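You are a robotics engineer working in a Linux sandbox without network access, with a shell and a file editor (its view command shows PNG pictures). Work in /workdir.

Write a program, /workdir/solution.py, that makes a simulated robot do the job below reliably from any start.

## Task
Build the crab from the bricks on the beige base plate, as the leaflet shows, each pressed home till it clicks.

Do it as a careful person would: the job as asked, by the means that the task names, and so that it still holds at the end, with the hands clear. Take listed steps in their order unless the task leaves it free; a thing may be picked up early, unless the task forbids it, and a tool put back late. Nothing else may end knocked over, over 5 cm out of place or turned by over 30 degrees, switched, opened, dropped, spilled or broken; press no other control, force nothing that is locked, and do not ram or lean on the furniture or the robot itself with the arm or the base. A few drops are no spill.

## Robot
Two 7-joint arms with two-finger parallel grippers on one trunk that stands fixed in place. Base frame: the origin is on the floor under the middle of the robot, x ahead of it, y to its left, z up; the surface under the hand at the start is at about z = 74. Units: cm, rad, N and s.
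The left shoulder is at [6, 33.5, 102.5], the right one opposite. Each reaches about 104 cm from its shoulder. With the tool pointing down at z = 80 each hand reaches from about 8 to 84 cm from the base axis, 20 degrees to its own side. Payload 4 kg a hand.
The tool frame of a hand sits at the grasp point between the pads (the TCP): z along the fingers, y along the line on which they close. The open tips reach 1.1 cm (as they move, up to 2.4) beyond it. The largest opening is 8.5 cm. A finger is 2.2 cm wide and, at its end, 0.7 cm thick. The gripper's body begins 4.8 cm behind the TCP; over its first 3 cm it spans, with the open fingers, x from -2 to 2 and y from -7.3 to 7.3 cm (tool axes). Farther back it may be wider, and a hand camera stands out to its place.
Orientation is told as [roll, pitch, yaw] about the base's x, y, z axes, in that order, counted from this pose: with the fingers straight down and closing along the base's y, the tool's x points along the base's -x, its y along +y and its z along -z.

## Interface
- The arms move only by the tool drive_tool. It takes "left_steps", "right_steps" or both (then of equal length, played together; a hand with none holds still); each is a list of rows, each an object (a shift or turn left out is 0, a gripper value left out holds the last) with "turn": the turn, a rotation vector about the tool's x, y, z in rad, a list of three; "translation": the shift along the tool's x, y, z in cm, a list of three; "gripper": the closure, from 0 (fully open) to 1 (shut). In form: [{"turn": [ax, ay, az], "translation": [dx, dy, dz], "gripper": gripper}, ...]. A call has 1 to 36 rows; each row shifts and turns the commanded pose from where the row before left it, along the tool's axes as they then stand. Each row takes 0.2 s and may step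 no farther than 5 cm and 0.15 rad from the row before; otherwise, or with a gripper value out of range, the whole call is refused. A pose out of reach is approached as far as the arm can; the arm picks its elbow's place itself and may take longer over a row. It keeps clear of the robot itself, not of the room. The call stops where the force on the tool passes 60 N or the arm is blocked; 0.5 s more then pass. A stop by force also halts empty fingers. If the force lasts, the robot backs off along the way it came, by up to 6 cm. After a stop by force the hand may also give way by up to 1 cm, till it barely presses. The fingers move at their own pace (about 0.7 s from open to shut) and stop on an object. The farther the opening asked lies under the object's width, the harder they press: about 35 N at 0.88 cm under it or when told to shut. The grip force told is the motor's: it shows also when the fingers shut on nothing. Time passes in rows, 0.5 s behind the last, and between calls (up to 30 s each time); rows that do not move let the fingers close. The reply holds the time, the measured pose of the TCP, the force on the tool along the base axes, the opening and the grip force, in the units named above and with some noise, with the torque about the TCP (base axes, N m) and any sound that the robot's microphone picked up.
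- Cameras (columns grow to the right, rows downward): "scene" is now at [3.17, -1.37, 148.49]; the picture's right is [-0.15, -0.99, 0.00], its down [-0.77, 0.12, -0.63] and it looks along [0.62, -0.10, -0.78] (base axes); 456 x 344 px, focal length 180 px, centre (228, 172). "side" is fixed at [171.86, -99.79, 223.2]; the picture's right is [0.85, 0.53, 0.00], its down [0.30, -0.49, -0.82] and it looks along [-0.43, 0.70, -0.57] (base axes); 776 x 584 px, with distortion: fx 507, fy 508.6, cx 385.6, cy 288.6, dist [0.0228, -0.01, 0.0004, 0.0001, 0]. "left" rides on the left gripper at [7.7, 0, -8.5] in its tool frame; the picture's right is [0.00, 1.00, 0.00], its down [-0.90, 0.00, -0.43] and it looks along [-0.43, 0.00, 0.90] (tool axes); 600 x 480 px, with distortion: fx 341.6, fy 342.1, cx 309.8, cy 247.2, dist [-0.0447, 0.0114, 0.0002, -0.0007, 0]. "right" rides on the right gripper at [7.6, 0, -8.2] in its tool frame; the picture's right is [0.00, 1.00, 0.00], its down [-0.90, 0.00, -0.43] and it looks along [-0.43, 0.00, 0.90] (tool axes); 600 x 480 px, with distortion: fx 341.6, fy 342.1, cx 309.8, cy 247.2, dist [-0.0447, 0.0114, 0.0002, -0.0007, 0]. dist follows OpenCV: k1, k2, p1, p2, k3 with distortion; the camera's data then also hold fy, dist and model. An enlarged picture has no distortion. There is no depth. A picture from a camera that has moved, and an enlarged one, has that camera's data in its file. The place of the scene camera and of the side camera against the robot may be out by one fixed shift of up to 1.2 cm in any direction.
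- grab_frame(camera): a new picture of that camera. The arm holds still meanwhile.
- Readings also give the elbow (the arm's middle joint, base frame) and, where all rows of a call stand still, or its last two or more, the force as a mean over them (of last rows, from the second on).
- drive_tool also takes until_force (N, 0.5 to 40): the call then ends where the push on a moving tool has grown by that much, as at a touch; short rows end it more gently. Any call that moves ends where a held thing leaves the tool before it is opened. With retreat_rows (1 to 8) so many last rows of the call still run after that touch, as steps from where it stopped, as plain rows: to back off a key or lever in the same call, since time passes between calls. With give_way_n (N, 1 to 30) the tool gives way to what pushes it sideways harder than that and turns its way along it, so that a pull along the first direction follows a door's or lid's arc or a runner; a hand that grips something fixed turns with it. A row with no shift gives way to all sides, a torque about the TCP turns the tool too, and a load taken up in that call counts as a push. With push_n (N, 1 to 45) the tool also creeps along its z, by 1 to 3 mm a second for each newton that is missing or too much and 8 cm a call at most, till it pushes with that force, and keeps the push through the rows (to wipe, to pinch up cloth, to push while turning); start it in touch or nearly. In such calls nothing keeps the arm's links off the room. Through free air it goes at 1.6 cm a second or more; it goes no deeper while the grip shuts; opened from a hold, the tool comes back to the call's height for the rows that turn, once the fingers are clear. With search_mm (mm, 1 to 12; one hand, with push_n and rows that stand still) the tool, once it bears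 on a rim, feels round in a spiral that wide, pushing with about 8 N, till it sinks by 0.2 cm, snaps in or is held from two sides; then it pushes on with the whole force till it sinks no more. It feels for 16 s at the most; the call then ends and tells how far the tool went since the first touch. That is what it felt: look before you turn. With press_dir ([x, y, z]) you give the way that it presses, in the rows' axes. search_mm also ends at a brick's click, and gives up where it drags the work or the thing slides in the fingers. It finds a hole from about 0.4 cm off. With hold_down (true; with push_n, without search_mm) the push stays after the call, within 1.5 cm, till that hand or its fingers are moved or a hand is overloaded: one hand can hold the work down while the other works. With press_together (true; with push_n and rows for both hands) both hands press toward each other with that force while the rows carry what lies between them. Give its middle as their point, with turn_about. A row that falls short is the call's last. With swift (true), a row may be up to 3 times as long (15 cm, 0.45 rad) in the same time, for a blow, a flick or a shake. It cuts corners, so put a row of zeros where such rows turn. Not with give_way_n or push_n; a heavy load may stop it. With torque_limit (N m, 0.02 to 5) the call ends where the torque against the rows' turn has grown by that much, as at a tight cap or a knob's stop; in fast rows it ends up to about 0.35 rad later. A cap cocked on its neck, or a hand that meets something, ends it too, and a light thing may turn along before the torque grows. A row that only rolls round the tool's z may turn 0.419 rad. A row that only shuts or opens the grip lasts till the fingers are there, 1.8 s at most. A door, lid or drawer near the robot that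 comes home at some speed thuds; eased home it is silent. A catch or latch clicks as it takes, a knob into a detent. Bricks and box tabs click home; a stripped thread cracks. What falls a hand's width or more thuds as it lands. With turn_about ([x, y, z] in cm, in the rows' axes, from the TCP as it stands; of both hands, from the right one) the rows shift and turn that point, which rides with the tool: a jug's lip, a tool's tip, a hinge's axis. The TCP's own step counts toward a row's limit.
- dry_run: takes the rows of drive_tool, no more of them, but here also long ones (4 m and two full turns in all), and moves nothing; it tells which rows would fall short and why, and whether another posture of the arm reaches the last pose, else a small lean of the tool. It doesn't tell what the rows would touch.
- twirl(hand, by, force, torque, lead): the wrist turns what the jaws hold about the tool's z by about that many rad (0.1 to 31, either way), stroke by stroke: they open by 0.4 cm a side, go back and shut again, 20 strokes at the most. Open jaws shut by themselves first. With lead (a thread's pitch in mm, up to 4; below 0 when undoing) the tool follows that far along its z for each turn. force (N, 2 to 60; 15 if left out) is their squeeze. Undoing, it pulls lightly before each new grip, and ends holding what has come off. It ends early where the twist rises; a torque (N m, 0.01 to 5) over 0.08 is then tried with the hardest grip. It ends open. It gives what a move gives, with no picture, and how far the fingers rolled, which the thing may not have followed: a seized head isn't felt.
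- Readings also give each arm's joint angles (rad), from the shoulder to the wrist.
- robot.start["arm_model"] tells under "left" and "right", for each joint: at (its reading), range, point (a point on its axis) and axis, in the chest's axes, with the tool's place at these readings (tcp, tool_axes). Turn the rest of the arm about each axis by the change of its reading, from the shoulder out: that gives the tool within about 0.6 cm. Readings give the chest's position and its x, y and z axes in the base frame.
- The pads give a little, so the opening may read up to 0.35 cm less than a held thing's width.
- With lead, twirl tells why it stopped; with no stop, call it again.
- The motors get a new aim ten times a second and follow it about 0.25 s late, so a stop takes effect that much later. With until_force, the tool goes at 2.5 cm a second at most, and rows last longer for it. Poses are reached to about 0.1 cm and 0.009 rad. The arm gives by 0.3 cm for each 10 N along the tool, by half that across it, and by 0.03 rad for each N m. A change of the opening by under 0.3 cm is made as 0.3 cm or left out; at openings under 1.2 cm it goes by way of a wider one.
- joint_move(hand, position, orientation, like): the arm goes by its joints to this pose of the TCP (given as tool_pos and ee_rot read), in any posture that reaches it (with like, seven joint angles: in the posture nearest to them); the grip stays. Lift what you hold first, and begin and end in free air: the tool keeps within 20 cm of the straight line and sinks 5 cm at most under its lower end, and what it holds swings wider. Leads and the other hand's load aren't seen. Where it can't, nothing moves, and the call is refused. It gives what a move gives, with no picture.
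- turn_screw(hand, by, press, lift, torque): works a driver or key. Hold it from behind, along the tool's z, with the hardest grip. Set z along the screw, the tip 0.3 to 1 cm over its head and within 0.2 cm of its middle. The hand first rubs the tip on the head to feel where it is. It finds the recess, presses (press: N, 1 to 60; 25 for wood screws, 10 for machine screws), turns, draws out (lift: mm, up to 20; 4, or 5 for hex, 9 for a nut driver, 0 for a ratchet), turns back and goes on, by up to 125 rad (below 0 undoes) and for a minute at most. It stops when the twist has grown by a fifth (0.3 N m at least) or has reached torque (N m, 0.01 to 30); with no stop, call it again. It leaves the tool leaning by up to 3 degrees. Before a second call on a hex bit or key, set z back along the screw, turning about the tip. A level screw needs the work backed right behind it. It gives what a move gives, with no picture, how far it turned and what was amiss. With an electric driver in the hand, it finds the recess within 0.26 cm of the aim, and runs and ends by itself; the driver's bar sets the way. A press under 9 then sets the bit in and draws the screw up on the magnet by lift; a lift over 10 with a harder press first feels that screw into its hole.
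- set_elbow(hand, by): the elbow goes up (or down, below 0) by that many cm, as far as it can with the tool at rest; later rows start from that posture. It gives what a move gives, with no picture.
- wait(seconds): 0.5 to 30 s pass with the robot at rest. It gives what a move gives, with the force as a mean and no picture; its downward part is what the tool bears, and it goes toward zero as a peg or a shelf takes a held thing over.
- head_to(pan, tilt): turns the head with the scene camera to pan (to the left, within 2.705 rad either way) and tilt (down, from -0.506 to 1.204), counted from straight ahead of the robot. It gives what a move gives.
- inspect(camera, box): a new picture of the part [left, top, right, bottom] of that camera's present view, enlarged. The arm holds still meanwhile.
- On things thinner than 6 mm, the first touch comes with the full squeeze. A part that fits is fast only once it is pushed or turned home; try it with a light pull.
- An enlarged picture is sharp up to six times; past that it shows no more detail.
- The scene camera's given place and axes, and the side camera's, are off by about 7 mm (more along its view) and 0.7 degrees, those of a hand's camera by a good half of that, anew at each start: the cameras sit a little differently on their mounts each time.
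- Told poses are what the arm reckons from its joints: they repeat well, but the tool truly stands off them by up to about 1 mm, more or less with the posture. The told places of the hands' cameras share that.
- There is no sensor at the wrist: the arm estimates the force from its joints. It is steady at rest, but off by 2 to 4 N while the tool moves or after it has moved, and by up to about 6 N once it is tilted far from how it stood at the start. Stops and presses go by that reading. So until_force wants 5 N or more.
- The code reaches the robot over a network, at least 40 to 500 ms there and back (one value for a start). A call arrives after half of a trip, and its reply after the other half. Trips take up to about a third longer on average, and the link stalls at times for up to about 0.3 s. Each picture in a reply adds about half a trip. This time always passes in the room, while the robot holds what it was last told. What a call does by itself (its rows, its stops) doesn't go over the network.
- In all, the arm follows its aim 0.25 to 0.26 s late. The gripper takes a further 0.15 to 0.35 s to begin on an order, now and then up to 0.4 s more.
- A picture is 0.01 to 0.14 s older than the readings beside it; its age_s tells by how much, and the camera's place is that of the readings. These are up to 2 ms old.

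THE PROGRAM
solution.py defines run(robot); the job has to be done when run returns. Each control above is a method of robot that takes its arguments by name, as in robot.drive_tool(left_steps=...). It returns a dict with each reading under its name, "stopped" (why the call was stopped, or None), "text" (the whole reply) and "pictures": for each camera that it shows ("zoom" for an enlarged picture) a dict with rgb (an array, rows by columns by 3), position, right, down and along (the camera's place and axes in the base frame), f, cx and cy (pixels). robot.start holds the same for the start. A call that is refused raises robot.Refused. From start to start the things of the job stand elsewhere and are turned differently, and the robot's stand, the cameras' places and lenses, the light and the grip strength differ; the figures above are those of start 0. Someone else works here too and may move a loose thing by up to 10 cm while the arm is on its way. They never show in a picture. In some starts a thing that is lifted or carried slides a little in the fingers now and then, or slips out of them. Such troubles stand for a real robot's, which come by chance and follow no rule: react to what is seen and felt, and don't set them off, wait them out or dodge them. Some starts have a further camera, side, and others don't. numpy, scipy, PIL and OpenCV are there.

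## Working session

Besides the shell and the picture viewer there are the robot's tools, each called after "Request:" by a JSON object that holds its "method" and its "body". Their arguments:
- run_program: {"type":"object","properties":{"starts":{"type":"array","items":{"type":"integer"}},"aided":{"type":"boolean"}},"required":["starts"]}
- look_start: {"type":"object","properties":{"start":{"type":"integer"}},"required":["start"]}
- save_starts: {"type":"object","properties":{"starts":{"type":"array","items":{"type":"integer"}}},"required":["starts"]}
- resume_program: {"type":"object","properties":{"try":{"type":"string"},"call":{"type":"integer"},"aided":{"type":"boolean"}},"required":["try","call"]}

Start 0 reads:
clock: 0.0
left_tool_pos: [42.91, 16.53, 108.32]
left_ee_rot: [0.0, 0.0, 0.0]
left_wrist_force: [0.0, 0.0, 0.0]
left_moment: [0.0, 0.0, 0.0]
left_width: 8.51
left_gripper_force: 0.1
left_joint angles: [-0.007, 0.269, -0.565, 1.47, 0.143, 1.445, 2.581]
left_elbow: [16.79, 33.71, 143.09]
right_tool_pos: [49.85, -21.65, 105.22]
right_ee_rot: [0.004, 0.001, -0.004]
right_wrist_force: [0.0, 0.0, 0.0]
right_moment: [0.0, 0.0, 0.0]
right_width: 8.51
right_gripper_force: 0.0
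right_joint angles: [-0.298, 0.487, -0.892, 1.386, 0.374, 1.443, 2.555]
right_elbow: [24.19, -39.4, 139.88]
chest position: [0.01, -0.01, 102.47]
chest axes: [[1.0, -0.0004, 0.0], [0.0004, 1.0, 0.0], [0.0, 0.0, 1.0]]
head pan, tilt: [-0.155, 0.89]
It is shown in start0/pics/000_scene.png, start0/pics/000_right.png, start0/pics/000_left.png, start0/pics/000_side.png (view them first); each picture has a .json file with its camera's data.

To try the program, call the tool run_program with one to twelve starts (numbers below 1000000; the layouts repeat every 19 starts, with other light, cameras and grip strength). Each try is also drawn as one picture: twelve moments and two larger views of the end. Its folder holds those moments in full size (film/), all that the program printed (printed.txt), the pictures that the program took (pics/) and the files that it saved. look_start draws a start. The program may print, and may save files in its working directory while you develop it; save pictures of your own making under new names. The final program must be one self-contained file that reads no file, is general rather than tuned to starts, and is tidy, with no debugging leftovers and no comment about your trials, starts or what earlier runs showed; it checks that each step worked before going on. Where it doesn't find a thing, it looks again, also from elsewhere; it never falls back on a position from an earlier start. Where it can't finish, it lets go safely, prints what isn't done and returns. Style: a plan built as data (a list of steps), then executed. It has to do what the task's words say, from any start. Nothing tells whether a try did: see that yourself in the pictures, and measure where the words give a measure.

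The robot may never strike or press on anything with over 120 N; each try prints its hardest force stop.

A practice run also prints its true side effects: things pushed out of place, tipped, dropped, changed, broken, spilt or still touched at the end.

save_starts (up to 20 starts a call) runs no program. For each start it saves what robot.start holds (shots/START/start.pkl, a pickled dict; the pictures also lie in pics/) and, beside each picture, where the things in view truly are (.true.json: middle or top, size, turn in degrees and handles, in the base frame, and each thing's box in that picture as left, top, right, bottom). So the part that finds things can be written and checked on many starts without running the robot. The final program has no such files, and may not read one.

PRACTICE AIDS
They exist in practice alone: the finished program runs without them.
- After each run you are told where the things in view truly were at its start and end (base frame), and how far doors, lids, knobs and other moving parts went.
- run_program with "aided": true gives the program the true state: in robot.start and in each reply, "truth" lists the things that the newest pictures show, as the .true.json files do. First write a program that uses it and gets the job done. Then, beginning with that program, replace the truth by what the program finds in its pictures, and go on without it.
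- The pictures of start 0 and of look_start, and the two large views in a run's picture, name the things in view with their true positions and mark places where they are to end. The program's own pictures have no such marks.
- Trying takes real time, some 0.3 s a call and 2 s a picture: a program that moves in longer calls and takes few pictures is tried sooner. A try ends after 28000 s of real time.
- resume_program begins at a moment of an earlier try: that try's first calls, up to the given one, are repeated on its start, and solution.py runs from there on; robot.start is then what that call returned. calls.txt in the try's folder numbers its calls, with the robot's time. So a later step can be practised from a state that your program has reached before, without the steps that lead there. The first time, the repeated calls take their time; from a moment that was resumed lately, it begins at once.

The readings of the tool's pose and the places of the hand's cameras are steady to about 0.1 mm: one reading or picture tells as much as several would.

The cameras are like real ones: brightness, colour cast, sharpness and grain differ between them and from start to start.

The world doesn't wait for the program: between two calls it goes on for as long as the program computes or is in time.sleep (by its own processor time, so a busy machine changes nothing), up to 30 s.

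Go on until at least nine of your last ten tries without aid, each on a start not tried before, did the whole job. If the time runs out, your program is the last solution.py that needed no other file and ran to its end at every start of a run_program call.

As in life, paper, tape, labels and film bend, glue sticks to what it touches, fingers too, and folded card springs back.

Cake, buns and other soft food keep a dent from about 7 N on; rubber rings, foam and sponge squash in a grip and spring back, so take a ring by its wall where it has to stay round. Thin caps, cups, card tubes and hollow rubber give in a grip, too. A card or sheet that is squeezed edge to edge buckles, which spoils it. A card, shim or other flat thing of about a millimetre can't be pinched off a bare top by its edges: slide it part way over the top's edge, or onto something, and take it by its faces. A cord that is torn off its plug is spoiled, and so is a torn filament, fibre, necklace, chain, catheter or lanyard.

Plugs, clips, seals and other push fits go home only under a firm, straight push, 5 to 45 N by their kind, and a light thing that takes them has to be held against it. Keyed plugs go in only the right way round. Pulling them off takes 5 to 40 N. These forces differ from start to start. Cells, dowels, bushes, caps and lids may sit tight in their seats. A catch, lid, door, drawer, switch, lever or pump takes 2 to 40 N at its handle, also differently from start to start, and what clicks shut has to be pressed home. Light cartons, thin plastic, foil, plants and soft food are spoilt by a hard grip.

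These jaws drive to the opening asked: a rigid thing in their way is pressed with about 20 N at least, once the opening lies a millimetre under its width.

```bash
cd /workdir && ls -laR . | head -60 && cat start0/pics/*.json; python3 -c "import sys; print(sys.version)"; nproc; free -g
```

```text
.:
total 16
drwxr-xr-x  4 agent agent 4096 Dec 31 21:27 .
drwxr-xr-x 22 root  root  4096 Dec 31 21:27 ..
drwxr-xr-x  2 agent agent 4096 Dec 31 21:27 pics
drwxr-xr-x  3 agent agent 4096 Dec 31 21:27 start0

./pics:
total 8
drwxr-xr-x 2 agent agent 4096 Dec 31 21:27 .
drwxr-xr-x 4 agent agent 4096 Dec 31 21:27 ..

./start0:
total 12
drwxr-xr-x 3 agent agent 4096 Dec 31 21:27 .
drwxr-xr-x 4 agent agent 4096 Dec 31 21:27 ..
drwxr-xr-x 2 agent agent 4096 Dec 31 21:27 pics

./start0/pics:
total 2040
drwxr-xr-x 2 agent agent   4096 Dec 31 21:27 .
drwxr-xr-x 3 agent agent   4096 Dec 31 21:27 ..
-rw-r--r-- 1 agent agent    273 Jan  1  1970 000_left.json
-rw-r--r-- 1 agent agent 463627 Jan  1  1970 000_left.png
-rw-r--r-- 1 agent agent    273 Jan  1  1970 000_right.json
-rw-r--r-- 1 agent agent 453239 Jan  1  1970 000_right.png
-rw-r--r-- 1 agent agent    194 Jan  1  1970 000_scene.json
-rw-r--r-- 1 agent agent 297254 Jan  1  1970 000_scene.png
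-rw-r--r-- 1 agent agent    267 Jan  1  1970 000_side.json
-rw-r--r-- 1 agent agent 839878 Jan  1  1970 000_side.png
{"position": [35.31, 16.55, 116.74], "right": [0.0011, 1.0, 0.0003], "down": [0.9022, -0.0011, 0.4315], "along": [0.4315, -0.0002, -0.9022], "f": 341.6, "cx": 309.8, "cy": 247.2, "fy": 342.1, "dist": [-0.0447, 0.0114, 0.0002, -0.0007, 0], "model": "radial", "age_s": 0.023}{"position": [42.33, -21.68, 113.45], "right": [0.0047, 1.0, 0.0034], "down": [0.9028, -0.0057, 0.4301], "along": [0.4301, 0.0011, -0.9028], "f": 341.6, "cx": 309.8, "cy": 247.2, "fy": 342.1, "dist": [-0.0447, 0.0114, 0.0002, -0.0007, 0], "model": "radial", "age_s": 0.015}{"position": [3.17, -1.37, 148.49], "right": [-0.1547, -0.988, 0.0], "down": [-0.7681, 0.1202, -0.629], "along": [0.6214, -0.0973, -0.7774], "f": 179.7, "cx": 228.0, "cy": 172.0, "age_s": 0.035}{"position": [171.86, -99.79, 223.2], "right": [0.848, 0.53, 0.0], "down": [0.3033, -0.4853, -0.82], "along": [-0.4346, 0.6954, -0.5723], "f": 507.0, "cx": 385.6, "cy": 288.6, "fy": 508.6, "dist": [0.0228, -0.01, 0.0004, 0.0001, 0], "model": "radial", "age_s": 0.105}3.13.15 (main, Aug  5 2026, 12:25:43) [GCC 15.3.0]
2
               total        used        free      shared  buff/cache   available
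Mem:               3           0           3           0           0           3
Swap:              0           0           0
```

View /workdir/start0/pics/000_scene.png

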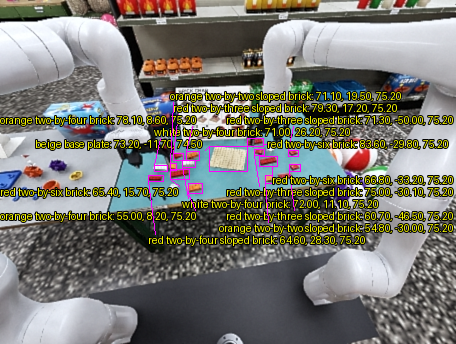

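View /workdir/start0/pics/000_right.png

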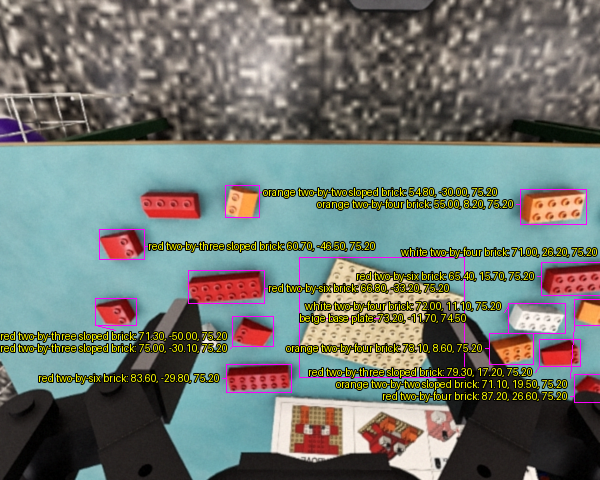

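View /workdir/start0/pics/000_left.png

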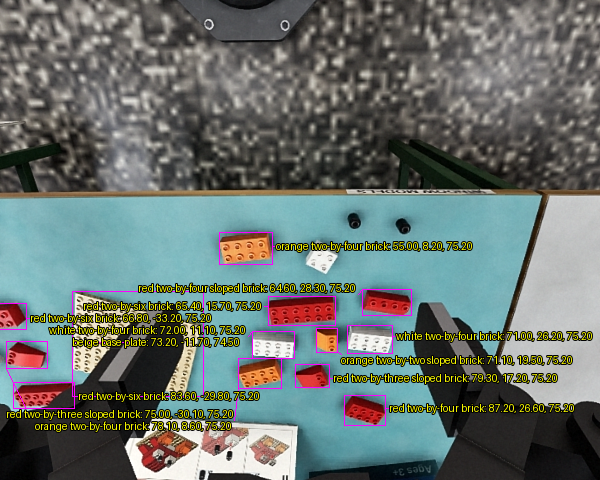

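View /workdir/start0/pics/000_side.png

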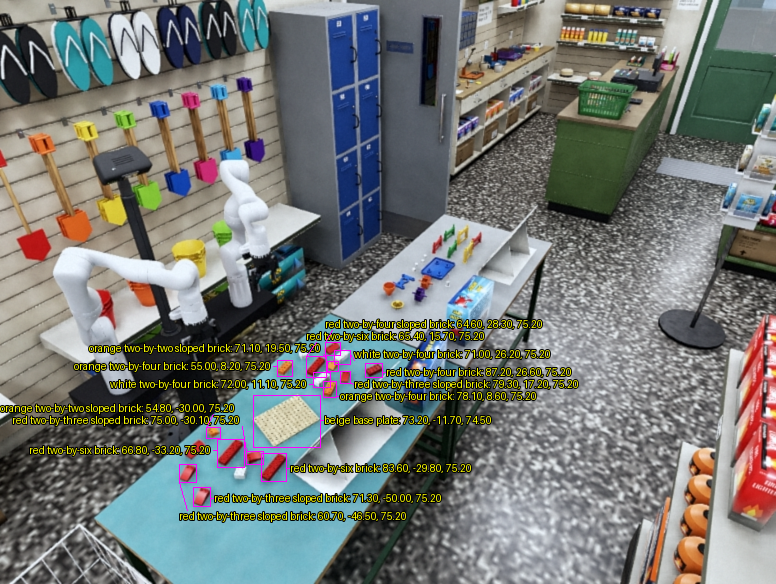

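Request:
{"method": "save_starts", "body": {"starts": [0,1,2,3,4,5,6,7,8,9,10,11,12,13,14,15,16,17,18]}}

```text
shots/0: start.pkl, pics/000_scene.true.json, pics/000_right.true.json, pics/000_left.true.json, pics/000_side.true.json
shots/1: start.pkl, pics/000_scene.true.json, pics/000_right.true.json, pics/000_left.true.json, pics/000_side.true.json
shots/2: start.pkl, pics/000_scene.true.json, pics/000_right.true.json, pics/000_left.true.json, pics/000_side.true.json
shots/3: start.pkl, pics/000_scene.true.json, pics/000_right.true.json, pics/000_left.true.json, pics/000_side.true.json
shots/4: start.pkl, pics/000_scene.true.json, pics/000_right.true.json, pics/000_left.true.json, pics/000_side.true.json
shots/5: start.pkl, pics/000_scene.true.json, pics/000_right.true.json, pics/000_left.true.json, pics/000_side.true.json
shots/6: start.pkl, pics/000_scene.true.json, pics/000_right.true.json, pics/000_left.true.json, pics/000_side.true.json
shots/7: start.pkl, pics/000_scene.true.json, pics/000_right.true.json, pics/000_left.true.json, pics/000_side.true.json
shots/8: start.pkl, pics/000_scene.true.json, pics/000_right.true.json, pics/000_left.true.json, pics/000_side.true.json
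shots/9: start.pkl, pics/000_scene.true.json, pics/000_right.true.json, pics/000_left.true.json, pics/000_side.true.json
shots/10: start.pkl, pics/000_scene.true.json, pics/000_right.true.json, pics/000_left.true.json, pics/000_side.true.json
shots/11: start.pkl, pics/000_scene.true.json, pics/000_right.true.json, pics/000_left.true.json, pics/000_side.true.json
shots/12: start.pkl, pics/000_scene.true.json, pics/000_right.true.json, pics/000_left.true.json, pics/000_side.true.json
shots/13: start.pkl, pics/000_scene.true.json, pics/000_right.true.json, pics/000_left.true.json, pics/000_side.true.json
shots/14: start.pkl, pics/000_scene.true.json, pics/000_right.true.json, pics/000_left.true.json, pics/000_side.true.json
shots/15: start.pkl, pics/000_scene.true.json, pics/000_right.true.json, pics/000_left.true.json, pics/000_side.true.json
shots/16: start.pkl, pics/000_scene.true.json, pics/000_right.true.json, pics/000_left.true.json, pics/000_side.true.json
shots/17: start.pkl, pics/000_scene.true.json, pics/000_right.true.json, pics/000_left.true.json, pics/000_side.true.json
shots/18: start.pkl, pics/000_scene.true.json, pics/000_right.true.json, pics/000_left.true.json, pics/000_side.true.json
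```

```bash
cd /workdir && ls -R shots/0; cat shots/0/pics/000_left.true.json; echo; python3 - <<'E'
import pickle
s=pickle.load(open('shots/0/start.pkl','rb'))
for k,v in s.items():
    if k=='pictures':
        for c,p in v.items(): print(c,{a:(b if a!='rgb' else b.shape) for a,b in p.items()})
    else: print(k,repr(v))
E
pip list 2>/dev/null
```

```text
shots/0:
pics
start.pkl

shots/0/pics:
000_left.json
000_left.png
000_left.true.json
000_right.json
000_right.png
000_right.true.json
000_scene.json
000_scene.png
000_scene.true.json
000_side.json
000_side.png
000_side.true.json
{"time_s": 0.0, "things": [{"name": "beige base plate", "centre": [73.2, -11.7, 74.5], "size": [19.2, 16.0, 1.1], "yaw": -109.0, "tilt": 0, "foot_top_z": [74.0, 75.1], "box": [72, 291, 203, 396]}, {"name": "white two-by-four brick", "centre": [71.0, 26.2, 75.2], "size": [6.4, 3.2, 2.3], "yaw": 81.0, "tilt": 0, "foot_top_z": [74.0, 76.3], "box": [347, 325, 392, 353]}, {"name": "white two-by-four brick", "centre": [72.0, 11.1, 75.2], "size": [6.4, 3.2, 2.3], "yaw": -96.0, "tilt": 0, "foot_top_z": [74.0, 76.3], "box": [252, 331, 294, 358]}, {"name": "red two-by-three sloped brick", "centre": [71.3, -50.0, 75.2], "size": [4.8, 3.2, 2.3], "yaw": -76.0, "tilt": 0, "foot_top_z": [74.0, 76.3]}, {"name": "red two-by-three sloped brick", "centre": [79.3, 17.2, 75.2], "size": [4.8, 3.2, 2.3], "yaw": -66.0, "tilt": 0, "foot_top_z": [74.0, 76.3], "box": [295, 364, 329, 387]}, {"name": "red two-by-three sloped brick", "centre": [75.0, -30.1, 75.2], "size": [4.8, 3.2, 2.3], "yaw": 60.0, "tilt": 0, "foot_top_z": [74.0, 76.3], "box": [6, 341, 47, 368]}, {"name": "red two-by-three sloped brick", "centre": [60.7, -46.5, 75.2], "size": [4.8, 3.2, 2.3], "yaw": -77.0, "tilt": 0, "foot_top_z": [74.0, 76.3]}, {"name":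 "orange two-by-four brick", "centre": [78.1, 8.6, 75.2], "size": [6.4, 3.2, 2.3], "yaw": -74.0, "tilt": 0, "foot_top_z": [74.0, 76.3], "box": [238, 358, 281, 388]}, {"name": "orange two-by-four brick", "centre": [55.0, 8.2, 75.2], "size": [6.4, 3.2, 2.3], "yaw": 96.0, "tilt": 0, "foot_top_z": [74.0, 76.3], "box": [219, 232, 272, 264]}, {"name": "orange two-by-two sloped brick", "centre": [54.8, -30.0, 75.2], "size": [3.2, 3.2, 2.3], "yaw": 73.0, "tilt": 0, "foot_top_z": [74.0, 76.3]}, {"name": "orange two-by-two sloped brick", "centre": [71.1, 19.5, 75.2], "size": [3.2, 3.2, 2.3], "yaw": -89.0, "tilt": 0, "foot_top_z": [74.0, 76.3], "box": [316, 328, 337, 352]}, {"name": "red two-by-six brick", "centre": [83.6, -29.8, 75.2], "size": [9.6, 3.2, 2.3], "yaw": -86.0, "tilt": 0, "foot_top_z": [74.0, 76.3], "box": [13, 382, 74, 408]}, {"name": "red two-by-six brick", "centre": [66.8, -33.2, 75.2], "size": [9.6, 3.2, 2.3], "yaw": -84.0, "tilt": 0, "foot_top_z": [74.0, 76.3], "box": [-6, 303, 26, 329]}, {"name": "red two-by-six brick", "centre": [65.4, 15.7, 75.2], "size": [9.6, 3.2, 2.3], "yaw": -85.0, "tilt": 0, "foot_top_z": [74.0, 76.3], "box": [268, 296, 335, 325]}, {"name": "red two-by-four brick", "centre": [87.2, 26.6, 75.2], "size": [6.4, 3.2, 2.3], "yaw": 66.0, "tilt": 0, "foot_top_z": [74.0, 76.3], "box": [344, 395, 385, 425]}, {"name": "red two-by-four sloped brick", "centre": [64.6, 28.3, 75.2], "size": [3.2, 6.4, 2.3], "yaw": -10.0, "tilt": 0, "foot_top_z": [74.0, 76.3], "box": [362, 289, 411, 315]}]}
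stopped None
text 'clock: 0.0\nleft_tool_pos: [42.91, 16.53, 108.32]\nleft_ee_rot: [0.0, 0.0, 0.0]\nleft_wrist_force: [0.0, 0.0, 0.0]\nleft_moment: [0.0, 0.0, 0.0]\nleft_width: 8.51\nleft_gripper_force: 0.1\nleft_joint angles: [-0.007, 0.269, -0.565, 1.47, 0.143, 1.445, 2.581]\nleft_elbow: [16.79, 33.71, 143.09]\nright_tool_pos: [49.85, -21.65, 105.22]\nright_ee_rot: [0.004, 0.001, -0.004]\nright_wrist_force: [0.0, 0.0, 0.0]\nright_moment: [0.0, 0.0, 0.0]\nright_width: 8.51\nright_gripper_force: 0.0\nright_joint angles: [-0.298, 0.487, -0.892, 1.386, 0.374, 1.443, 2.555]\nright_elbow: [24.19, -39.4, 139.88]\nchest position: [0.01, -0.01, 102.47]\nchest axes: [[1.0, -0.0004, 0.0], [0.0004, 1.0, 0.0], [0.0, 0.0, 1.0]]\nhead pan, tilt: [-0.155, 0.89]'
clock 0.0
left_tool_pos [42.91, 16.53, 108.32]
left_ee_rot [0.0, 0.0, 0.0]
left_wrist_force [0.0, 0.0, 0.0]
left_moment [0.0, 0.0, 0.0]
left_width 8.51
left_gripper_force 0.1
left_joint angles [-0.007, 0.269, -0.565, 1.47, 0.143, 1.445, 2.581]
left_elbow [16.79, 33.71, 143.09]
right_tool_pos [49.85, -21.65, 105.22]
right_ee_rot [0.004, 0.001, -0.004]
right_wrist_force [0.0, 0.0, 0.0]
right_moment [0.0, 0.0, 0.0]
right_width 8.51
right_gripper_force 0.0
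right_joint angles [-0.298, 0.487, -0.892, 1.386, 0.374, 1.443, 2.555]
right_elbow [24.19, -39.4, 139.88]
chest position [0.01, -0.01, 102.47]
chest axes [[1.0, -0.0004, 0.0], [0.0004, 1.0, 0.0], [0.0, 0.0, 1.0]]
head pan, tilt [-0.155, 0.89]
scene {'position': array([  3.17,  -1.37, 148.49]), 'right': array([-0.1547, -0.988 ,  0.    ]), 'down': array([-0.7681,  0.1202, -0.629 ]), 'along': array([ 0.6214, -0.0973, -0.7774]), 'f': 179.7, 'cx': 228.0, 'cy': 172.0, 'age_s': 0.035, 'rgb': (344, 456, 3)}
right {'position': array([ 42.33, -21.68, 113.45]), 'right': array([0.0047, 1.    , 0.0034]), 'down': array([ 0.9028, -0.0057,  0.4301]), 'along': array([ 0.4301,  0.0011, -0.9028]), 'f': 341.6, 'cx': 309.8, 'cy': 247.2, 'fy': 342.1, 'dist': array([-0.0447,  0.0114,  0.0002, -0.0007,  0.    ]), 'model': 'radial', 'age_s': 0.015, 'rgb': (480, 600, 3)}
left {'position': array([ 35.31,  16.55, 116.74]), 'right': array([1.1e-03, 1.0e+00, 3.0e-04]), 'down': array([ 0.9022, -0.0011,  0.4315]), 'along': array([ 4.315e-01, -2.000e-04, -9.022e-01]), 'f': 341.6, 'cx': 309.8, 'cy': 247.2, 'fy': 342.1, 'dist': array([-0.0447,  0.0114,  0.0002, -0.0007,  0.    ]), 'model': 'radial', 'age_s': 0.023, 'rgb': (480, 600, 3)}
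side {'position': array([171.86, -99.79, 223.2 ]), 'right': array([0.848, 0.53 , 0.   ]), 'down': array([ 0.3033, -0.4853, -0.82  ]), 'along': array([-0.4346,  0.6954, -0.5723]), 'f': 507.0, 'cx': 385.6, 'cy': 288.6, 'fy': 508.6, 'dist': array([ 0.0228, -0.01  ,  0.0004,  0.0001,  0.    ]), 'model': 'radial', 'age_s': 0.105, 'rgb': (584, 776, 3)}
arm_model {'left': {'at': [-0.00646, 0.26843, -0.56531, 1.47009, 0.14382, 1.44426, 2.58117], 'range': [[-3.05433, 3.05433], [-2.19911, 2.19911], [-3.05433, 3.05433], [0.03491, 2.53073], [-3.05433, 3.05433], [-2.04204, 2.04204], [-3.05433, 3.05433]], 'point': [[6.0, 33.0, -12.84], [6.0, 33.54, 0.0], [11.57, 34.21, 20.29], [16.82, 33.71, 40.66], [34.01, 22.17, 38.13], [42.9, 16.57, 36.79], [42.89, 16.55, 20.05]], 'axis': [[0.0, 0.0, -1.0], [-0.0065, 1.0, 0.0], [0.2651, 0.0017, 0.9642], [0.511, 0.8478, -0.142], [0.8402, -0.5275, -0.1259], [0.5318, 0.8469, 0.0001], [0.0003, -0.0001, -1.0]], 'slides': [False, False, False, False, False, False, False], 'tcp': [42.9, 16.55, 5.84], 'tool_axes': [[-1.0, 0.0003, -0.0003], [0.0003, 1.0, -0.0001], [0.0003, -0.0001, -1.0]]}, 'right': {'at': [-0.29863, 0.48712, -0.89221, 1.38562, 0.37315, 1.44374, 2.55586], 'range': [[-3.05433, 3.05433], [-2.19911, 2.19911], [-3.05433, 3.05433], [0.03491, 2.53073], [-3.05433, 3.05433], [-2.04204, 2.04204], [-3.05433, 3.05433]], 'point': [[6.0, -33.0, -12.84], [5.84, -33.51, 0.0], [15.07, -37.02, 18.59], [24.17, -39.41, 37.42], [41.14, -27.53, 35.02], [49.91, -21.73, 33.68], [49.88, -21.67, 16.94]], 'axis': [[0.0, 0.0, 1.0], [0.2943, 0.9557, 0.0], [-0.4473, 0.1377, -0.8837], [-0.4728, 0.8023, 0.3644], [-0.8286, -0.5455, 0.126], [-0.5496, 0.8354, 0.0028], [0.001, -0.0027, 1.0]], 'slides': [False, False, False, False, False, False, False], 'tcp': [49.87, -21.63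, 2.74], 'tool_axes': [[-1.0, 0.0039, 0.001], [0.0039, 1.0, 0.0027], [-0.001, 0.0027, -1.0]]}}
```

```bash
cd /workdir && python3 - <<'E'
import json,glob,pickle
for i in range(19):
    th={}
    for f in glob.glob(f'shots/{i}/pics/*.true.json'):
        d=json.load(open(f))
        for t in d['things']:
            th[(t['name'],tuple(t['centre']))]=t
    s=pickle.load(open(f'shots/{i}/start.pkl','rb'))
    print('==',i,len(th),s['left_tool_pos'],s['right_tool_pos'],s['chest position'],s['head pan, tilt'],list(s['pictures']))
    for k in sorted(th):
        t=th[k]
        print('   ',t['name'],t['centre'],t['size'],t['yaw'],t['tilt'], {a:b for a,b in t.items() if a not in ('name','centre','size','yaw','tilt','box','foot_top_z')})
E
```

```text
== 0 16 [42.91, 16.53, 108.32] [49.85, -21.65, 105.22] [0.01, -0.01, 102.47] [-0.155, 0.89] ['scene', 'right', 'left', 'side']
    beige base plate [73.2, -11.7, 74.5] [19.2, 16.0, 1.1] -109.0 0 {}
    orange two-by-four brick [55.0, 8.2, 75.2] [6.4, 3.2, 2.3] 96.0 0 {}
    orange two-by-four brick [78.1, 8.6, 75.2] [6.4, 3.2, 2.3] -74.0 0 {}
    orange two-by-two sloped brick [54.8, -30.0, 75.2] [3.2, 3.2, 2.3] 73.0 0 {}
    orange two-by-two sloped brick [71.1, 19.5, 75.2] [3.2, 3.2, 2.3] -89.0 0 {}
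    red two-by-four brick [87.2, 26.6, 75.2] [6.4, 3.2, 2.3] 66.0 0 {}
    red two-by-four sloped brick [64.6, 28.3, 75.2] [3.2, 6.4, 2.3] -10.0 0 {}
    red two-by-six brick [65.4, 15.7, 75.2] [9.6, 3.2, 2.3] -85.0 0 {}
    red two-by-six brick [66.8, -33.2, 75.2] [9.6, 3.2, 2.3] -84.0 0 {}
    red two-by-six brick [83.6, -29.8, 75.2] [9.6, 3.2, 2.3] -86.0 0 {}
    red two-by-three sloped brick [60.7, -46.5, 75.2] [4.8, 3.2, 2.3] -77.0 0 {}
    red two-by-three sloped brick [71.3, -50.0, 75.2] [4.8, 3.2, 2.3] -76.0 0 {}
    red two-by-three sloped brick [75.0, -30.1, 75.2] [4.8, 3.2, 2.3] 60.0 0 {}
    red two-by-three sloped brick [79.3, 17.2, 75.2] [4.8, 3.2, 2.3] -66.0 0 {}
    white two-by-four brick [71.0, 26.2, 75.2] [6.4, 3.2, 2.3] 81.0 0 {}
    white two-by-four brick [72.0, 11.1, 75.2] [6.4, 3.2, 2.3] -96.0 0 {}Traceback (most recent call last):
  File "<stdin>", line 9, in <module>
KeyError: 'head pan, tilt'
```

```bash
cd /workdir && python3 - <<'E'
import json,glob,pickle
for i in range(19):
    th={}
    for f in glob.glob(f'shots/{i}/pics/*.true.json'):
        d=json.load(open(f))
        for t in d['things']:
            th[(t['name'],tuple(t['centre']))]=t
    s=pickle.load(open(f'shots/{i}/start.pkl','rb'))
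    print('==',i,len(th),s['left_tool_pos'],s['right_tool_pos'],s['chest position'],s.get('head pan, tilt'),list(s['pictures']))
    for k in sorted(th):
        t=th[k]
        print('   ',t['name'].replace('two-by-','2x').replace(' brick',''),t['centre'],t['yaw'],t['tilt'] or '', t['size'] if 'plate' in t['name'] else '')
E
```

```text
== 0 16 [42.91, 16.53, 108.32] [49.85, -21.65, 105.22] [0.01, -0.01, 102.47] [-0.155, 0.89] ['scene', 'right', 'left', 'side']
    beige base plate [73.2, -11.7, 74.5] -109.0  [19.2, 16.0, 1.1]
    orange 2xfour [55.0, 8.2, 75.2] 96.0  
    orange 2xfour [78.1, 8.6, 75.2] -74.0  
    orange 2xtwo sloped [54.8, -30.0, 75.2] 73.0  
    orange 2xtwo sloped [71.1, 19.5, 75.2] -89.0  
    red 2xfour [87.2, 26.6, 75.2] 66.0  
    red 2xfour sloped [64.6, 28.3, 75.2] -10.0  
    red 2xsix [65.4, 15.7, 75.2] -85.0  
    red 2xsix [66.8, -33.2, 75.2] -84.0  
    red 2xsix [83.6, -29.8, 75.2] -86.0  
    red 2xthree sloped [60.7, -46.5, 75.2] -77.0  
    red 2xthree sloped [71.3, -50.0, 75.2] -76.0  
    red 2xthree sloped [75.0, -30.1, 75.2] 60.0  
    red 2xthree sloped [79.3, 17.2, 75.2] -66.0  
    white 2xfour [71.0, 26.2, 75.2] 81.0  
    white 2xfour [72.0, 11.1, 75.2] -96.0  
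== 1 16 [43.52, 14.8, 106.64] [50.08, -21.13, 103.25] [0.01, 0.0, 102.49] None ['scene', 'right', 'left', 'side']
    beige base plate [66.4, -10.5, 74.5] -64.0  [19.2, 16.0, 1.1]
    orange 2xfour [59.6, 11.2, 75.2] 103.0  
    orange 2xfour [80.2, 8.8, 75.2] -86.0  
    orange 2xtwo sloped [55.0, -26.6, 75.2] 94.0  
    orange 2xtwo sloped [71.3, 18.5, 75.2] -90.0  
    red 2xfour [84.3, 22.1, 75.2] 57.0  
    red 2xfour sloped [64.4, 30.8, 75.2] -9.0  
    red 2xsix [63.8, -33.0, 75.2] -89.0  
    red 2xsix [66.5, 16.4, 75.2] -88.0  
    red 2xsix [70.6, -33.1, 75.2] -86.0  
    red 2xthree sloped [61.9, -52.0, 75.2] -82.0  
    red 2xthree sloped [63.9, -43.0, 75.2] -89.0  
    red 2xthree sloped [76.4, 20.5, 75.2] -98.0  
    red 2xthree sloped [78.5, -33.5, 75.2] 121.0  
    white 2xfour [70.9, 30.0, 75.2] 71.0  
    white 2xfour [71.6, 9.9, 75.2] -94.0  
== 2 16 [52.49, 14.04, 103.11] [47.97, -25.64, 99.8] [0.01, -0.0, 102.48] None ['scene', 'right', 'left', 'side']
    beige base plate [75.0, -11.2, 74.5] -116.0  [19.2, 16.0, 1.1]
    orange 2xfour [55.2, 5.1, 75.2] 70.0  
    orange 2xfour [81.9, 9.4, 75.2] -76.0  
    orange 2xtwo sloped [59.7, -36.2, 75.2] 47.0  
    orange 2xtwo sloped [71.4, 16.0, 75.2] -68.0  
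    red 2xfour [91.0, 17.8, 75.2] 86.0  
    red 2xfour sloped [64.7, 25.1, 75.2] 6.0  
    red 2xsix [64.7, 9.4, 75.2] -82.0  
    red 2xsix [66.2, -33.0, 75.2] -94.0  
    red 2xsix [72.0, -31.9, 75.2] -85.0  
    red 2xthree sloped [53.7, -48.9, 75.2] -64.0  
    red 2xthree sloped [61.1, -44.4, 75.2] -91.0  
    red 2xthree sloped [78.1, 21.8, 75.2] -104.0  
    red 2xthree sloped [79.7, -28.8, 75.2] 85.0  
    white 2xfour [70.9, 29.6, 75.2] 103.0  
    white 2xfour [71.0, 7.5, 75.2] -76.0  
== 3 16 [43.36, 15.41, 106.53] [56.07, -28.03, 98.03] [-0.0, -0.0, 102.48] [-0.154, 0.911] ['scene', 'right', 'left', 'side']
    beige base plate [71.3, -13.4, 74.5] -112.0  [19.2, 16.0, 1.1]
    orange 2xfour [55.8, 4.0, 75.2] 76.0  
    orange 2xfour [81.0, 4.1, 75.2] -70.0  
    orange 2xtwo sloped [53.6, -30.8, 75.2] 98.0  
    orange 2xtwo sloped [72.8, 21.0, 75.2] -106.0  
    red 2xfour [89.0, 25.3, 75.2] 128.0  
    red 2xfour sloped [62.9, 29.7, 75.2] -2.0  
    red 2xsix [64.7, 9.6, 75.2] -94.0  
    red 2xsix [65.8, -31.6, 75.2] -89.0  
    red 2xsix [71.5, -32.3, 75.2] -87.0  
    red 2xthree sloped [60.3, -46.2, 75.2] -105.0  
    red 2xthree sloped [66.5, -51.6, 75.2] -74.0  
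    red 2xthree sloped [81.4, -34.0, 75.2] 69.0  
    red 2xthree sloped [87.8, 14.3, 75.2] -89.0  
    white 2xfour [71.1, 28.9, 75.2] 81.0  
    white 2xfour [71.8, 8.1, 75.2] -80.0  
== 4 16 [44.58, 11.26, 107.37] [47.46, -32.89, 106.94] [0.0, 0.02, 102.5] [-0.209, 1.051] ['scene', 'right', 'left', 'side']
    beige base plate [68.2, -11.6, 74.5] -117.0  [19.2, 16.0, 1.1]
    orange 2xfour [52.8, 1.7, 75.2] 94.0  
    orange 2xfour [78.6, 8.2, 75.2] -68.0  
    orange 2xtwo sloped [56.2, -29.8, 75.2] 104.0  
    orange 2xtwo sloped [76.3, 17.3, 75.2] -70.0  
    red 2xfour [91.5, 24.1, 75.2] 93.0  
    red 2xfour sloped [64.7, 29.4, 75.2] -26.0  
    red 2xsix [64.4, -33.4, 75.2] -80.0  
    red 2xsix [64.7, 17.0, 75.2] -90.0  
    red 2xsix [72.2, -32.7, 75.2] -92.0  
    red 2xthree sloped [61.2, -50.8, 75.2] -86.0  
    red 2xthree sloped [64.7, -43.0, 75.2] -93.0  
    red 2xthree sloped [78.0, -29.9, 75.2] 100.0  
    red 2xthree sloped [85.8, 9.7, 75.2] -115.0  
    white 2xfour [65.2, 7.2, 75.2] -103.0  
    white 2xfour [72.6, 25.8, 75.2] 81.0  
== 5 16 [41.94, 18.84, 108.11] [52.5, -29.36, 101.47] [0.01, -0.01, 102.48] None ['scene', 'right', 'left', 'side']
    beige base plate [72.7, -10.2, 74.5] -121.0  [19.2, 16.0, 1.1]
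    orange 2xfour [56.6, 9.3, 75.2] 85.0  
    orange 2xfour [77.7, 7.4, 75.2] -79.0  
    orange 2xtwo sloped [54.2, -23.4, 75.2] 75.0  
    orange 2xtwo sloped [62.9, 22.3, 75.2] -91.0  
    red 2xfour [80.5, 27.0, 75.2] 80.0  
    red 2xfour sloped [64.5, 31.2, 75.2] -37.0  
    red 2xsix [64.5, -29.9, 75.2] -100.0  
    red 2xsix [65.1, 12.4, 75.2] -71.0  
    red 2xsix [70.2, -33.0, 75.2] -91.0  
    red 2xthree sloped [54.7, -48.3, 75.2] -120.0  
    red 2xthree sloped [61.3, -42.4, 75.2] -94.0  
    red 2xthree sloped [79.2, 17.7, 75.2] -86.0  
    red 2xthree sloped [79.5, -33.0, 75.2] 104.0  
    white 2xfour [71.9, 11.6, 75.2] -96.0  
    white 2xfour [84.8, 14.6, 75.2] 94.0  
== 6 16 [51.4, 17.72, 100.48] [53.03, -22.53, 100.31] [-0.01, 0.0, 102.48] None ['scene', 'right', 'left', 'side']
    beige base plate [65.8, -11.0, 74.5] -88.0  [19.2, 16.0, 1.1]
    orange 2xfour [57.3, 6.2, 75.2] 61.0  
    orange 2xfour [84.6, 10.0, 75.2] -57.0  
    orange 2xtwo sloped [59.6, -28.0, 75.2] 64.0  
    orange 2xtwo sloped [71.1, 19.7, 75.2] -98.0  
    red 2xfour [86.7, 20.2, 75.2] 107.0  
    red 2xfour sloped [63.8, 29.2, 75.2] 4.0  
    red 2xsix [64.9, 14.6, 75.2] -75.0  
    red 2xsix [66.5, -28.0, 75.2] -94.0  
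    red 2xsix [72.0, -31.1, 75.2] -91.0  
    red 2xthree sloped [58.9, -38.6, 75.2] -101.0  
    red 2xthree sloped [65.2, -38.9, 75.2] -76.0  
    red 2xthree sloped [78.0, 18.7, 75.2] -94.0  
    red 2xthree sloped [78.4, -26.3, 75.2] 104.0  
    white 2xfour [71.2, 27.8, 75.2] 85.0  
    white 2xfour [71.7, 11.1, 75.2] -91.0  
== 7 16 [50.55, 19.86, 102.18] [46.6, -27.95, 103.09] [0.01, -0.01, 102.46] None ['scene', 'right', 'left', 'side']
    beige base plate [73.1, -12.8, 74.5] -80.0  [19.2, 16.0, 1.1]
    orange 2xfour [53.3, 4.8, 75.2] 60.0  
    orange 2xfour [81.0, 4.6, 75.2] -92.0  
    orange 2xtwo sloped [57.9, -33.7, 75.2] 71.0  
    orange 2xtwo sloped [65.3, 22.6, 75.2] -128.0  
    red 2xfour [85.6, 19.1, 75.2] 103.0  
    red 2xfour sloped [65.8, 30.1, 75.2] 8.0  
    red 2xsix [65.5, -30.7, 75.2] -94.0  
    red 2xsix [65.7, 8.5, 75.2] -76.0  
    red 2xsix [71.8, -32.9, 75.2] -80.0  
    red 2xthree sloped [60.2, -42.3, 75.2] -117.0  
    red 2xthree sloped [66.0, -51.0, 75.2] -72.0  
    red 2xthree sloped [78.0, 15.3, 75.2] -63.0  
    red 2xthree sloped [82.4, -30.8, 75.2] 101.0  
    white 2xfour [72.1, 8.2, 75.2] -93.0  
    white 2xfour [72.4, 27.1, 75.2] 79.0  
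== 8 16 [44.35, 12.04, 104.13] [43.17, -15.82, 105.94] [0.0, 0.02, 102.48] None ['scene', 'right', 'left', 'side']
    beige base plate [70.4, -8.6, 74.5] -119.0  [19.2, 16.0, 1.1]
    orange 2xfour [54.1, 8.1, 75.2] 96.0  
    orange 2xfour [78.1, 10.4, 75.2] -95.0  
    orange 2xtwo sloped [57.3, -34.0, 75.2] 48.0  
    orange 2xtwo sloped [71.3, 18.6, 75.2] -90.0  
    red 2xfour [84.2, 19.9, 75.2] 87.0  
    red 2xfour sloped [64.1, 29.0, 75.2] 10.0  
    red 2xsix [63.9, 14.5, 75.2] -90.0  
    red 2xsix [64.7, -27.1, 75.2] -91.0  
    red 2xsix [71.3, -31.4, 75.2] -73.0  
    red 2xthree sloped [57.1, -43.9, 75.2] -60.0  
    red 2xthree sloped [76.5, 19.9, 75.2] -97.0  
    red 2xthree sloped [78.7, -47.3, 75.2] -110.0  
    red 2xthree sloped [81.4, -27.5, 75.2] 100.0  
    white 2xfour [69.1, 11.2, 75.2] -83.0  
    white 2xfour [71.6, 28.2, 75.2] 103.0  
== 9 16 [50.21, 20.86, 99.98] [48.32, -25.04, 106.42] [-0.0, 0.01, 102.49] [-0.065, 0.873] ['scene', 'right', 'left', 'side']
    beige base plate [68.4, -9.1, 74.5] -78.0  [19.2, 16.0, 1.1]
    orange 2xfour [54.2, 5.3, 75.2] 108.0  
    orange 2xfour [77.6, 9.0, 75.2] -88.0  
    orange 2xtwo sloped [54.2, -23.4, 75.2] 120.0  
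    orange 2xtwo sloped [71.1, 16.6, 75.2] -84.0  
    red 2xfour [83.8, 28.5, 75.2] 112.0  
    red 2xfour sloped [64.6, 26.0, 75.2] 8.0  
    red 2xsix [63.7, 15.4, 75.2] -87.0  
    red 2xsix [63.8, -33.6, 75.2] -91.0  
    red 2xsix [71.0, -27.2, 75.2] -92.0  
    red 2xthree sloped [64.3, -42.9, 75.2] -100.0  
    red 2xthree sloped [69.3, -54.0, 75.2] -82.0  
    red 2xthree sloped [76.8, 20.2, 75.2] -96.0  
    red 2xthree sloped [82.0, -32.2, 75.2] 75.0  
    white 2xfour [71.1, 8.3, 75.2] -81.0  
    white 2xfour [71.2, 30.3, 75.2] 60.0  
== 10 16 [50.67, 19.62, 98.28] [48.94, -23.66, 99.04] [-0.01, -0.01, 102.47] [-0.218, 0.852] ['scene', 'right', 'left', 'side']
    beige base plate [70.2, -12.4, 74.5] -54.0  [19.2, 16.0, 1.1]
    orange 2xfour [59.0, 12.0, 75.2] 94.0  
    orange 2xfour [79.5, 7.0, 75.2] -74.0  
    orange 2xtwo sloped [54.5, -19.5, 75.2] 102.0  
    orange 2xtwo sloped [75.1, 18.9, 75.2] -71.0  
    red 2xfour [87.6, 27.2, 75.2] 70.0  
    red 2xfour sloped [65.5, 15.3, 75.2] -2.0  
    red 2xsix [52.1, 7.3, 75.2] -81.0  
    red 2xsix [64.7, -32.6, 75.2] -86.0  
    red 2xsix [70.3, -33.2, 75.2] -84.0  
    red 2xthree sloped [56.1, -50.6, 75.2] -107.0  
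    red 2xthree sloped [66.0, -42.9, 75.2] -99.0  
    red 2xthree sloped [71.7, 12.3, 75.2] -85.0  
    red 2xthree sloped [81.2, -32.5, 75.2] 112.0  
    white 2xfour [64.5, 7.2, 75.2] -80.0  
    white 2xfour [84.7, 17.4, 75.2] 60.0  
== 11 16 [43.11, 16.23, 108.19] [49.08, -23.34, 98.64] [0.0, 0.03, 102.47] None ['scene', 'right', 'left', 'side']
    beige base plate [73.7, -9.5, 74.5] -93.0  [19.2, 16.0, 1.1]
    orange 2xfour [52.7, -1.3, 75.2] 106.0  
    orange 2xfour [82.4, 6.6, 75.2] -54.0  
    orange 2xtwo sloped [59.2, -27.8, 75.2] 97.0  
    orange 2xtwo sloped [73.1, 20.7, 75.2] -77.0  
    red 2xfour [85.5, 19.9, 75.2] 75.0  
    red 2xfour sloped [65.0, 24.3, 75.2] 15.0  
    red 2xsix [64.7, 11.2, 75.2] -98.0  
    red 2xsix [65.0, -33.3, 75.2] -90.0  
    red 2xsix [71.3, -28.7, 75.2] -103.0  
    red 2xthree sloped [58.7, -50.9, 75.2] -114.0  
    red 2xthree sloped [64.8, -46.2, 75.2] -93.0  
    red 2xthree sloped [79.0, 14.8, 75.2] -78.0  
    red 2xthree sloped [79.6, -28.0, 75.2] 111.0  
    white 2xfour [71.2, 28.6, 75.2] 95.0  
    white 2xfour [71.9, 12.0, 75.2] -105.0  
== 12 16 [43.82, 13.91, 106.61] [48.81, -23.89, 98.82] [-0.01, 0.02, 102.46] None ['scene', 'right', 'left', 'side']
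    beige base plate [69.8, -8.3, 74.5] -105.0  [19.2, 16.0, 1.1]
    orange 2xfour [56.4, 8.8, 75.2] 95.0  
    orange 2xfour [81.3, 9.3, 75.2] -66.0  
    orange 2xtwo sloped [57.6, -24.3, 75.2] 98.0  
    orange 2xtwo sloped [70.6, 16.8, 75.2] -86.0  
    red 2xfour [82.6, 28.6, 75.2] 76.0  
    red 2xfour sloped [63.0, 30.8, 75.2] 4.0  
    red 2xsix [64.5, -34.1, 75.2] -86.0  
    red 2xsix [65.0, 16.5, 75.2] -99.0  
    red 2xsix [70.9, -33.8, 75.2] -96.0  
    red 2xthree sloped [54.8, -51.1, 75.2] -123.0  
    red 2xthree sloped [63.7, -48.4, 75.2] -105.0  
    red 2xthree sloped [78.9, -29.5, 75.2] 87.0  
    red 2xthree sloped [79.3, 19.7, 75.2] -97.0  
    white 2xfour [71.2, 25.7, 75.2] 83.0  
    white 2xfour [71.8, 10.2, 75.2] -92.0  
== 13 16 [51.84, 16.22, 99.69] [45.83, -29.24, 105.42] [0.0, 0.0, 102.48] None ['scene', 'right', 'left', 'side']
    beige base plate [68.7, -10.2, 74.5] -101.0  [19.2, 16.0, 1.1]
    orange 2xfour [54.0, 6.2, 75.2] 111.0  
    orange 2xfour [78.1, 6.1, 75.2] -104.0  
    orange 2xtwo sloped [60.7, -27.9, 75.2] 76.0  
    orange 2xtwo sloped [61.2, 6.8, 75.2] -96.0  
    red 2xfour [86.4, 23.5, 75.2] 94.0  
    red 2xfour sloped [63.5, 25.7, 75.2] 3.0  
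    red 2xsix [54.7, -21.0, 75.2] -99.0  
    red 2xsix [66.3, 15.9, 75.2] -86.0  
    red 2xsix [72.2, -31.4, 75.2] -94.0  
    red 2xthree sloped [53.5, -43.0, 75.2] -77.0  
    red 2xthree sloped [64.5, -39.9, 75.2] -100.0  
    red 2xthree sloped [66.6, -30.1, 75.2] 79.0  
    red 2xthree sloped [78.2, 13.8, 75.2] -82.0  
    white 2xfour [71.1, 26.0, 75.2] 65.0  
    white 2xfour [71.7, 11.1, 75.2] -91.0  
== 14 16 [43.91, 13.37, 106.11] [47.22, -26.86, 101.19] [0.0, 0.03, 102.47] [-0.042, 0.866] ['scene', 'right', 'left', 'side']
    beige base plate [70.7, -11.9, 74.5] -101.0  [19.2, 16.0, 1.1]
    orange 2xfour [59.2, 6.4, 75.2] 95.0  
    orange 2xfour [79.7, 7.2, 75.2] -77.0  
    orange 2xtwo sloped [59.0, -26.7, 75.2] 117.0  
    orange 2xtwo sloped [74.2, 17.6, 75.2] -94.0  
    red 2xfour [88.8, 17.9, 75.2] 93.0  
    red 2xfour sloped [62.5, 25.5, 75.2] -8.0  
    red 2xsix [64.5, -34.4, 75.2] -93.0  
    red 2xsix [65.0, 10.8, 75.2] -96.0  
    red 2xsix [71.0, -31.4, 75.2] -81.0  
    red 2xthree sloped [54.0, -41.1, 75.2] -71.0  
    red 2xthree sloped [61.5, -43.6, 75.2] -100.0  
    red 2xthree sloped [80.0, 19.2, 75.2] -106.0  
    red 2xthree sloped [83.5, -27.7, 75.2] 106.0  
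    white 2xfour [71.2, 25.6, 75.2] 101.0  
    white 2xfour [71.5, 9.2, 75.2] -115.0  
== 15 16 [50.28, 20.68, 103.62] [48.52, -24.47, 103.34] [0.0, 0.02, 102.48] [0.038, 0.705] ['scene', 'right', 'left', 'side']
    beige base plate [73.8, -10.3, 74.5] -106.0  [19.2, 16.0, 1.1]
    orange 2xfour [56.4, 7.2, 75.2] 81.0  
    orange 2xfour [86.6, 9.5, 75.2] -80.0  
    orange 2xtwo sloped [52.8, -26.0, 75.2] 116.0  
    orange 2xtwo sloped [71.8, 19.4, 75.2] -87.0  
    red 2xfour [87.6, 24.3, 75.2] 121.0  
    red 2xfour sloped [63.5, 27.6, 75.2] -21.0  
    red 2xsix [65.0, -33.3, 75.2] -90.0  
    red 2xsix [66.5, 15.4, 75.2] -90.0  
    red 2xsix [71.1, -30.4, 75.2] -99.0  
    red 2xthree sloped [59.2, -42.9, 75.2] -88.0  
    red 2xthree sloped [75.5, -48.6, 75.2] -85.0  
    red 2xthree sloped [78.4, -34.9, 75.2] 105.0  
    red 2xthree sloped [78.9, 16.7, 75.2] -118.0  
    white 2xfour [72.6, 11.3, 75.2] -90.0  
    white 2xfour [72.6, 28.7, 75.2] 95.0  
== 16 16 [49.86, 21.55, 103.43] [51.58, -28.01, 100.39] [-0.01, -0.0, 102.48] None ['scene', 'right', 'left', 'side']
    beige base plate [70.8, -9.9, 74.5] -67.0  [19.2, 16.0, 1.1]
    orange 2xfour [54.1, 0.0, 75.2] 99.0  
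    orange 2xfour [77.3, 9.2, 75.2] -69.0  
    orange 2xtwo sloped [58.9, -31.6, 75.2] 105.0  
    orange 2xtwo sloped [71.0, 18.6, 75.2] -80.0  
    red 2xfour [87.4, 24.8, 75.2] 122.0  
    red 2xfour sloped [65.5, 26.4, 75.2] 5.0  
    red 2xsix [64.4, -29.3, 75.2] -92.0  
    red 2xsix [65.4, 16.5, 75.2] -86.0  
    red 2xsix [72.3, -33.9, 75.2] -89.0  
    red 2xthree sloped [53.7, -44.5, 75.2] -67.0  
    red 2xthree sloped [61.2, -45.8, 75.2] -65.0  
    red 2xthree sloped [78.1, -33.1, 75.2] 122.0  
    red 2xthree sloped [78.5, 19.8, 75.2] -61.0  
    white 2xfour [71.1, 10.0, 75.2] -97.0  
    white 2xfour [71.6, 28.7, 75.2] 87.0  
== 17 16 [51.29, 17.93, 102.58] [47.45, -26.65, 107.14] [0.01, 0.0, 102.5] None ['scene', 'right', 'left', 'side']
    beige base plate [67.7, -14.6, 74.5] -84.0  [19.2, 16.0, 1.1]
    orange 2xfour [56.0, 0.6, 75.2] 88.0  
    orange 2xfour [77.2, 1.2, 75.2] -64.0  
    orange 2xtwo sloped [55.1, -29.6, 75.2] 88.0  
    orange 2xtwo sloped [78.6, 9.2, 75.2] -74.0  
    red 2xfour [82.4, 28.3, 75.2] 124.0  
    red 2xfour sloped [63.3, 28.8, 75.2] -1.0  
    red 2xsix [64.6, -33.2, 75.2] -88.0  
    red 2xsix [65.6, 16.0, 75.2] -101.0  
    red 2xsix [71.3, -31.6, 75.2] -88.0  
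    red 2xthree sloped [55.5, -47.0, 75.2] -118.0  
    red 2xthree sloped [63.1, -48.1, 75.2] -78.0  
    red 2xthree sloped [78.0, -34.1, 75.2] 109.0  
    red 2xthree sloped [80.0, 18.1, 75.2] -78.0  
    white 2xfour [69.4, 2.1, 75.2] -80.0  
    white 2xfour [71.4, 27.5, 75.2] 91.0  
== 18 16 [50.41, 20.4, 105.03] [52.62, -34.09, 98.99] [0.01, 0.02, 102.48] [-0.223, 0.78] ['scene', 'right', 'left', 'side']
    beige base plate [69.5, -14.0, 74.5] -125.0  [19.2, 16.0, 1.1]
    orange 2xfour [60.2, 10.6, 75.2] 78.0  
    orange 2xfour [79.4, 8.8, 75.2] -87.0  
    orange 2xtwo sloped [54.8, -30.2, 75.2] 97.0  
    orange 2xtwo sloped [70.3, 18.7, 75.2] -83.0  
    red 2xfour [78.6, 28.8, 75.2] 96.0  
    red 2xfour sloped [71.7, 28.6, 75.2] 9.0  
    red 2xsix [52.1, 12.7, 75.2] -93.0  
    red 2xsix [64.6, -34.0, 75.2] -101.0  
    red 2xsix [71.7, -33.2, 75.2] -88.0  
    red 2xthree sloped [60.6, -44.9, 75.2] -88.0  
    red 2xthree sloped [67.7, -50.6, 75.2] -68.0  
    red 2xthree sloped [78.1, 20.1, 75.2] -114.0  
    red 2xthree sloped [80.9, -33.5, 75.2] 91.0  
    white 2xfour [71.2, 11.3, 75.2] -61.0  
    white 2xfour [84.3, 19.2, 75.2] 79.0  
```

```bash
cd /workdir && mkdir -p dev && python3 - <<'E'
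import pickle, numpy as np, cv2
from PIL import Image
ims=[]
for i in range(0,6):
    s=pickle.load(open(f'shots/{i}/start.pkl','rb'))
    ims.append(np.hstack([s['pictures']['right']['rgb'],s['pictures']['left']['rgb']]))
Image.fromarray(np.vstack(ims[:3])).save('dev/a.png')
Image.fromarray(np.vstack(ims[3:])).save('dev/b.png')
E
```

```text
(no output)
```

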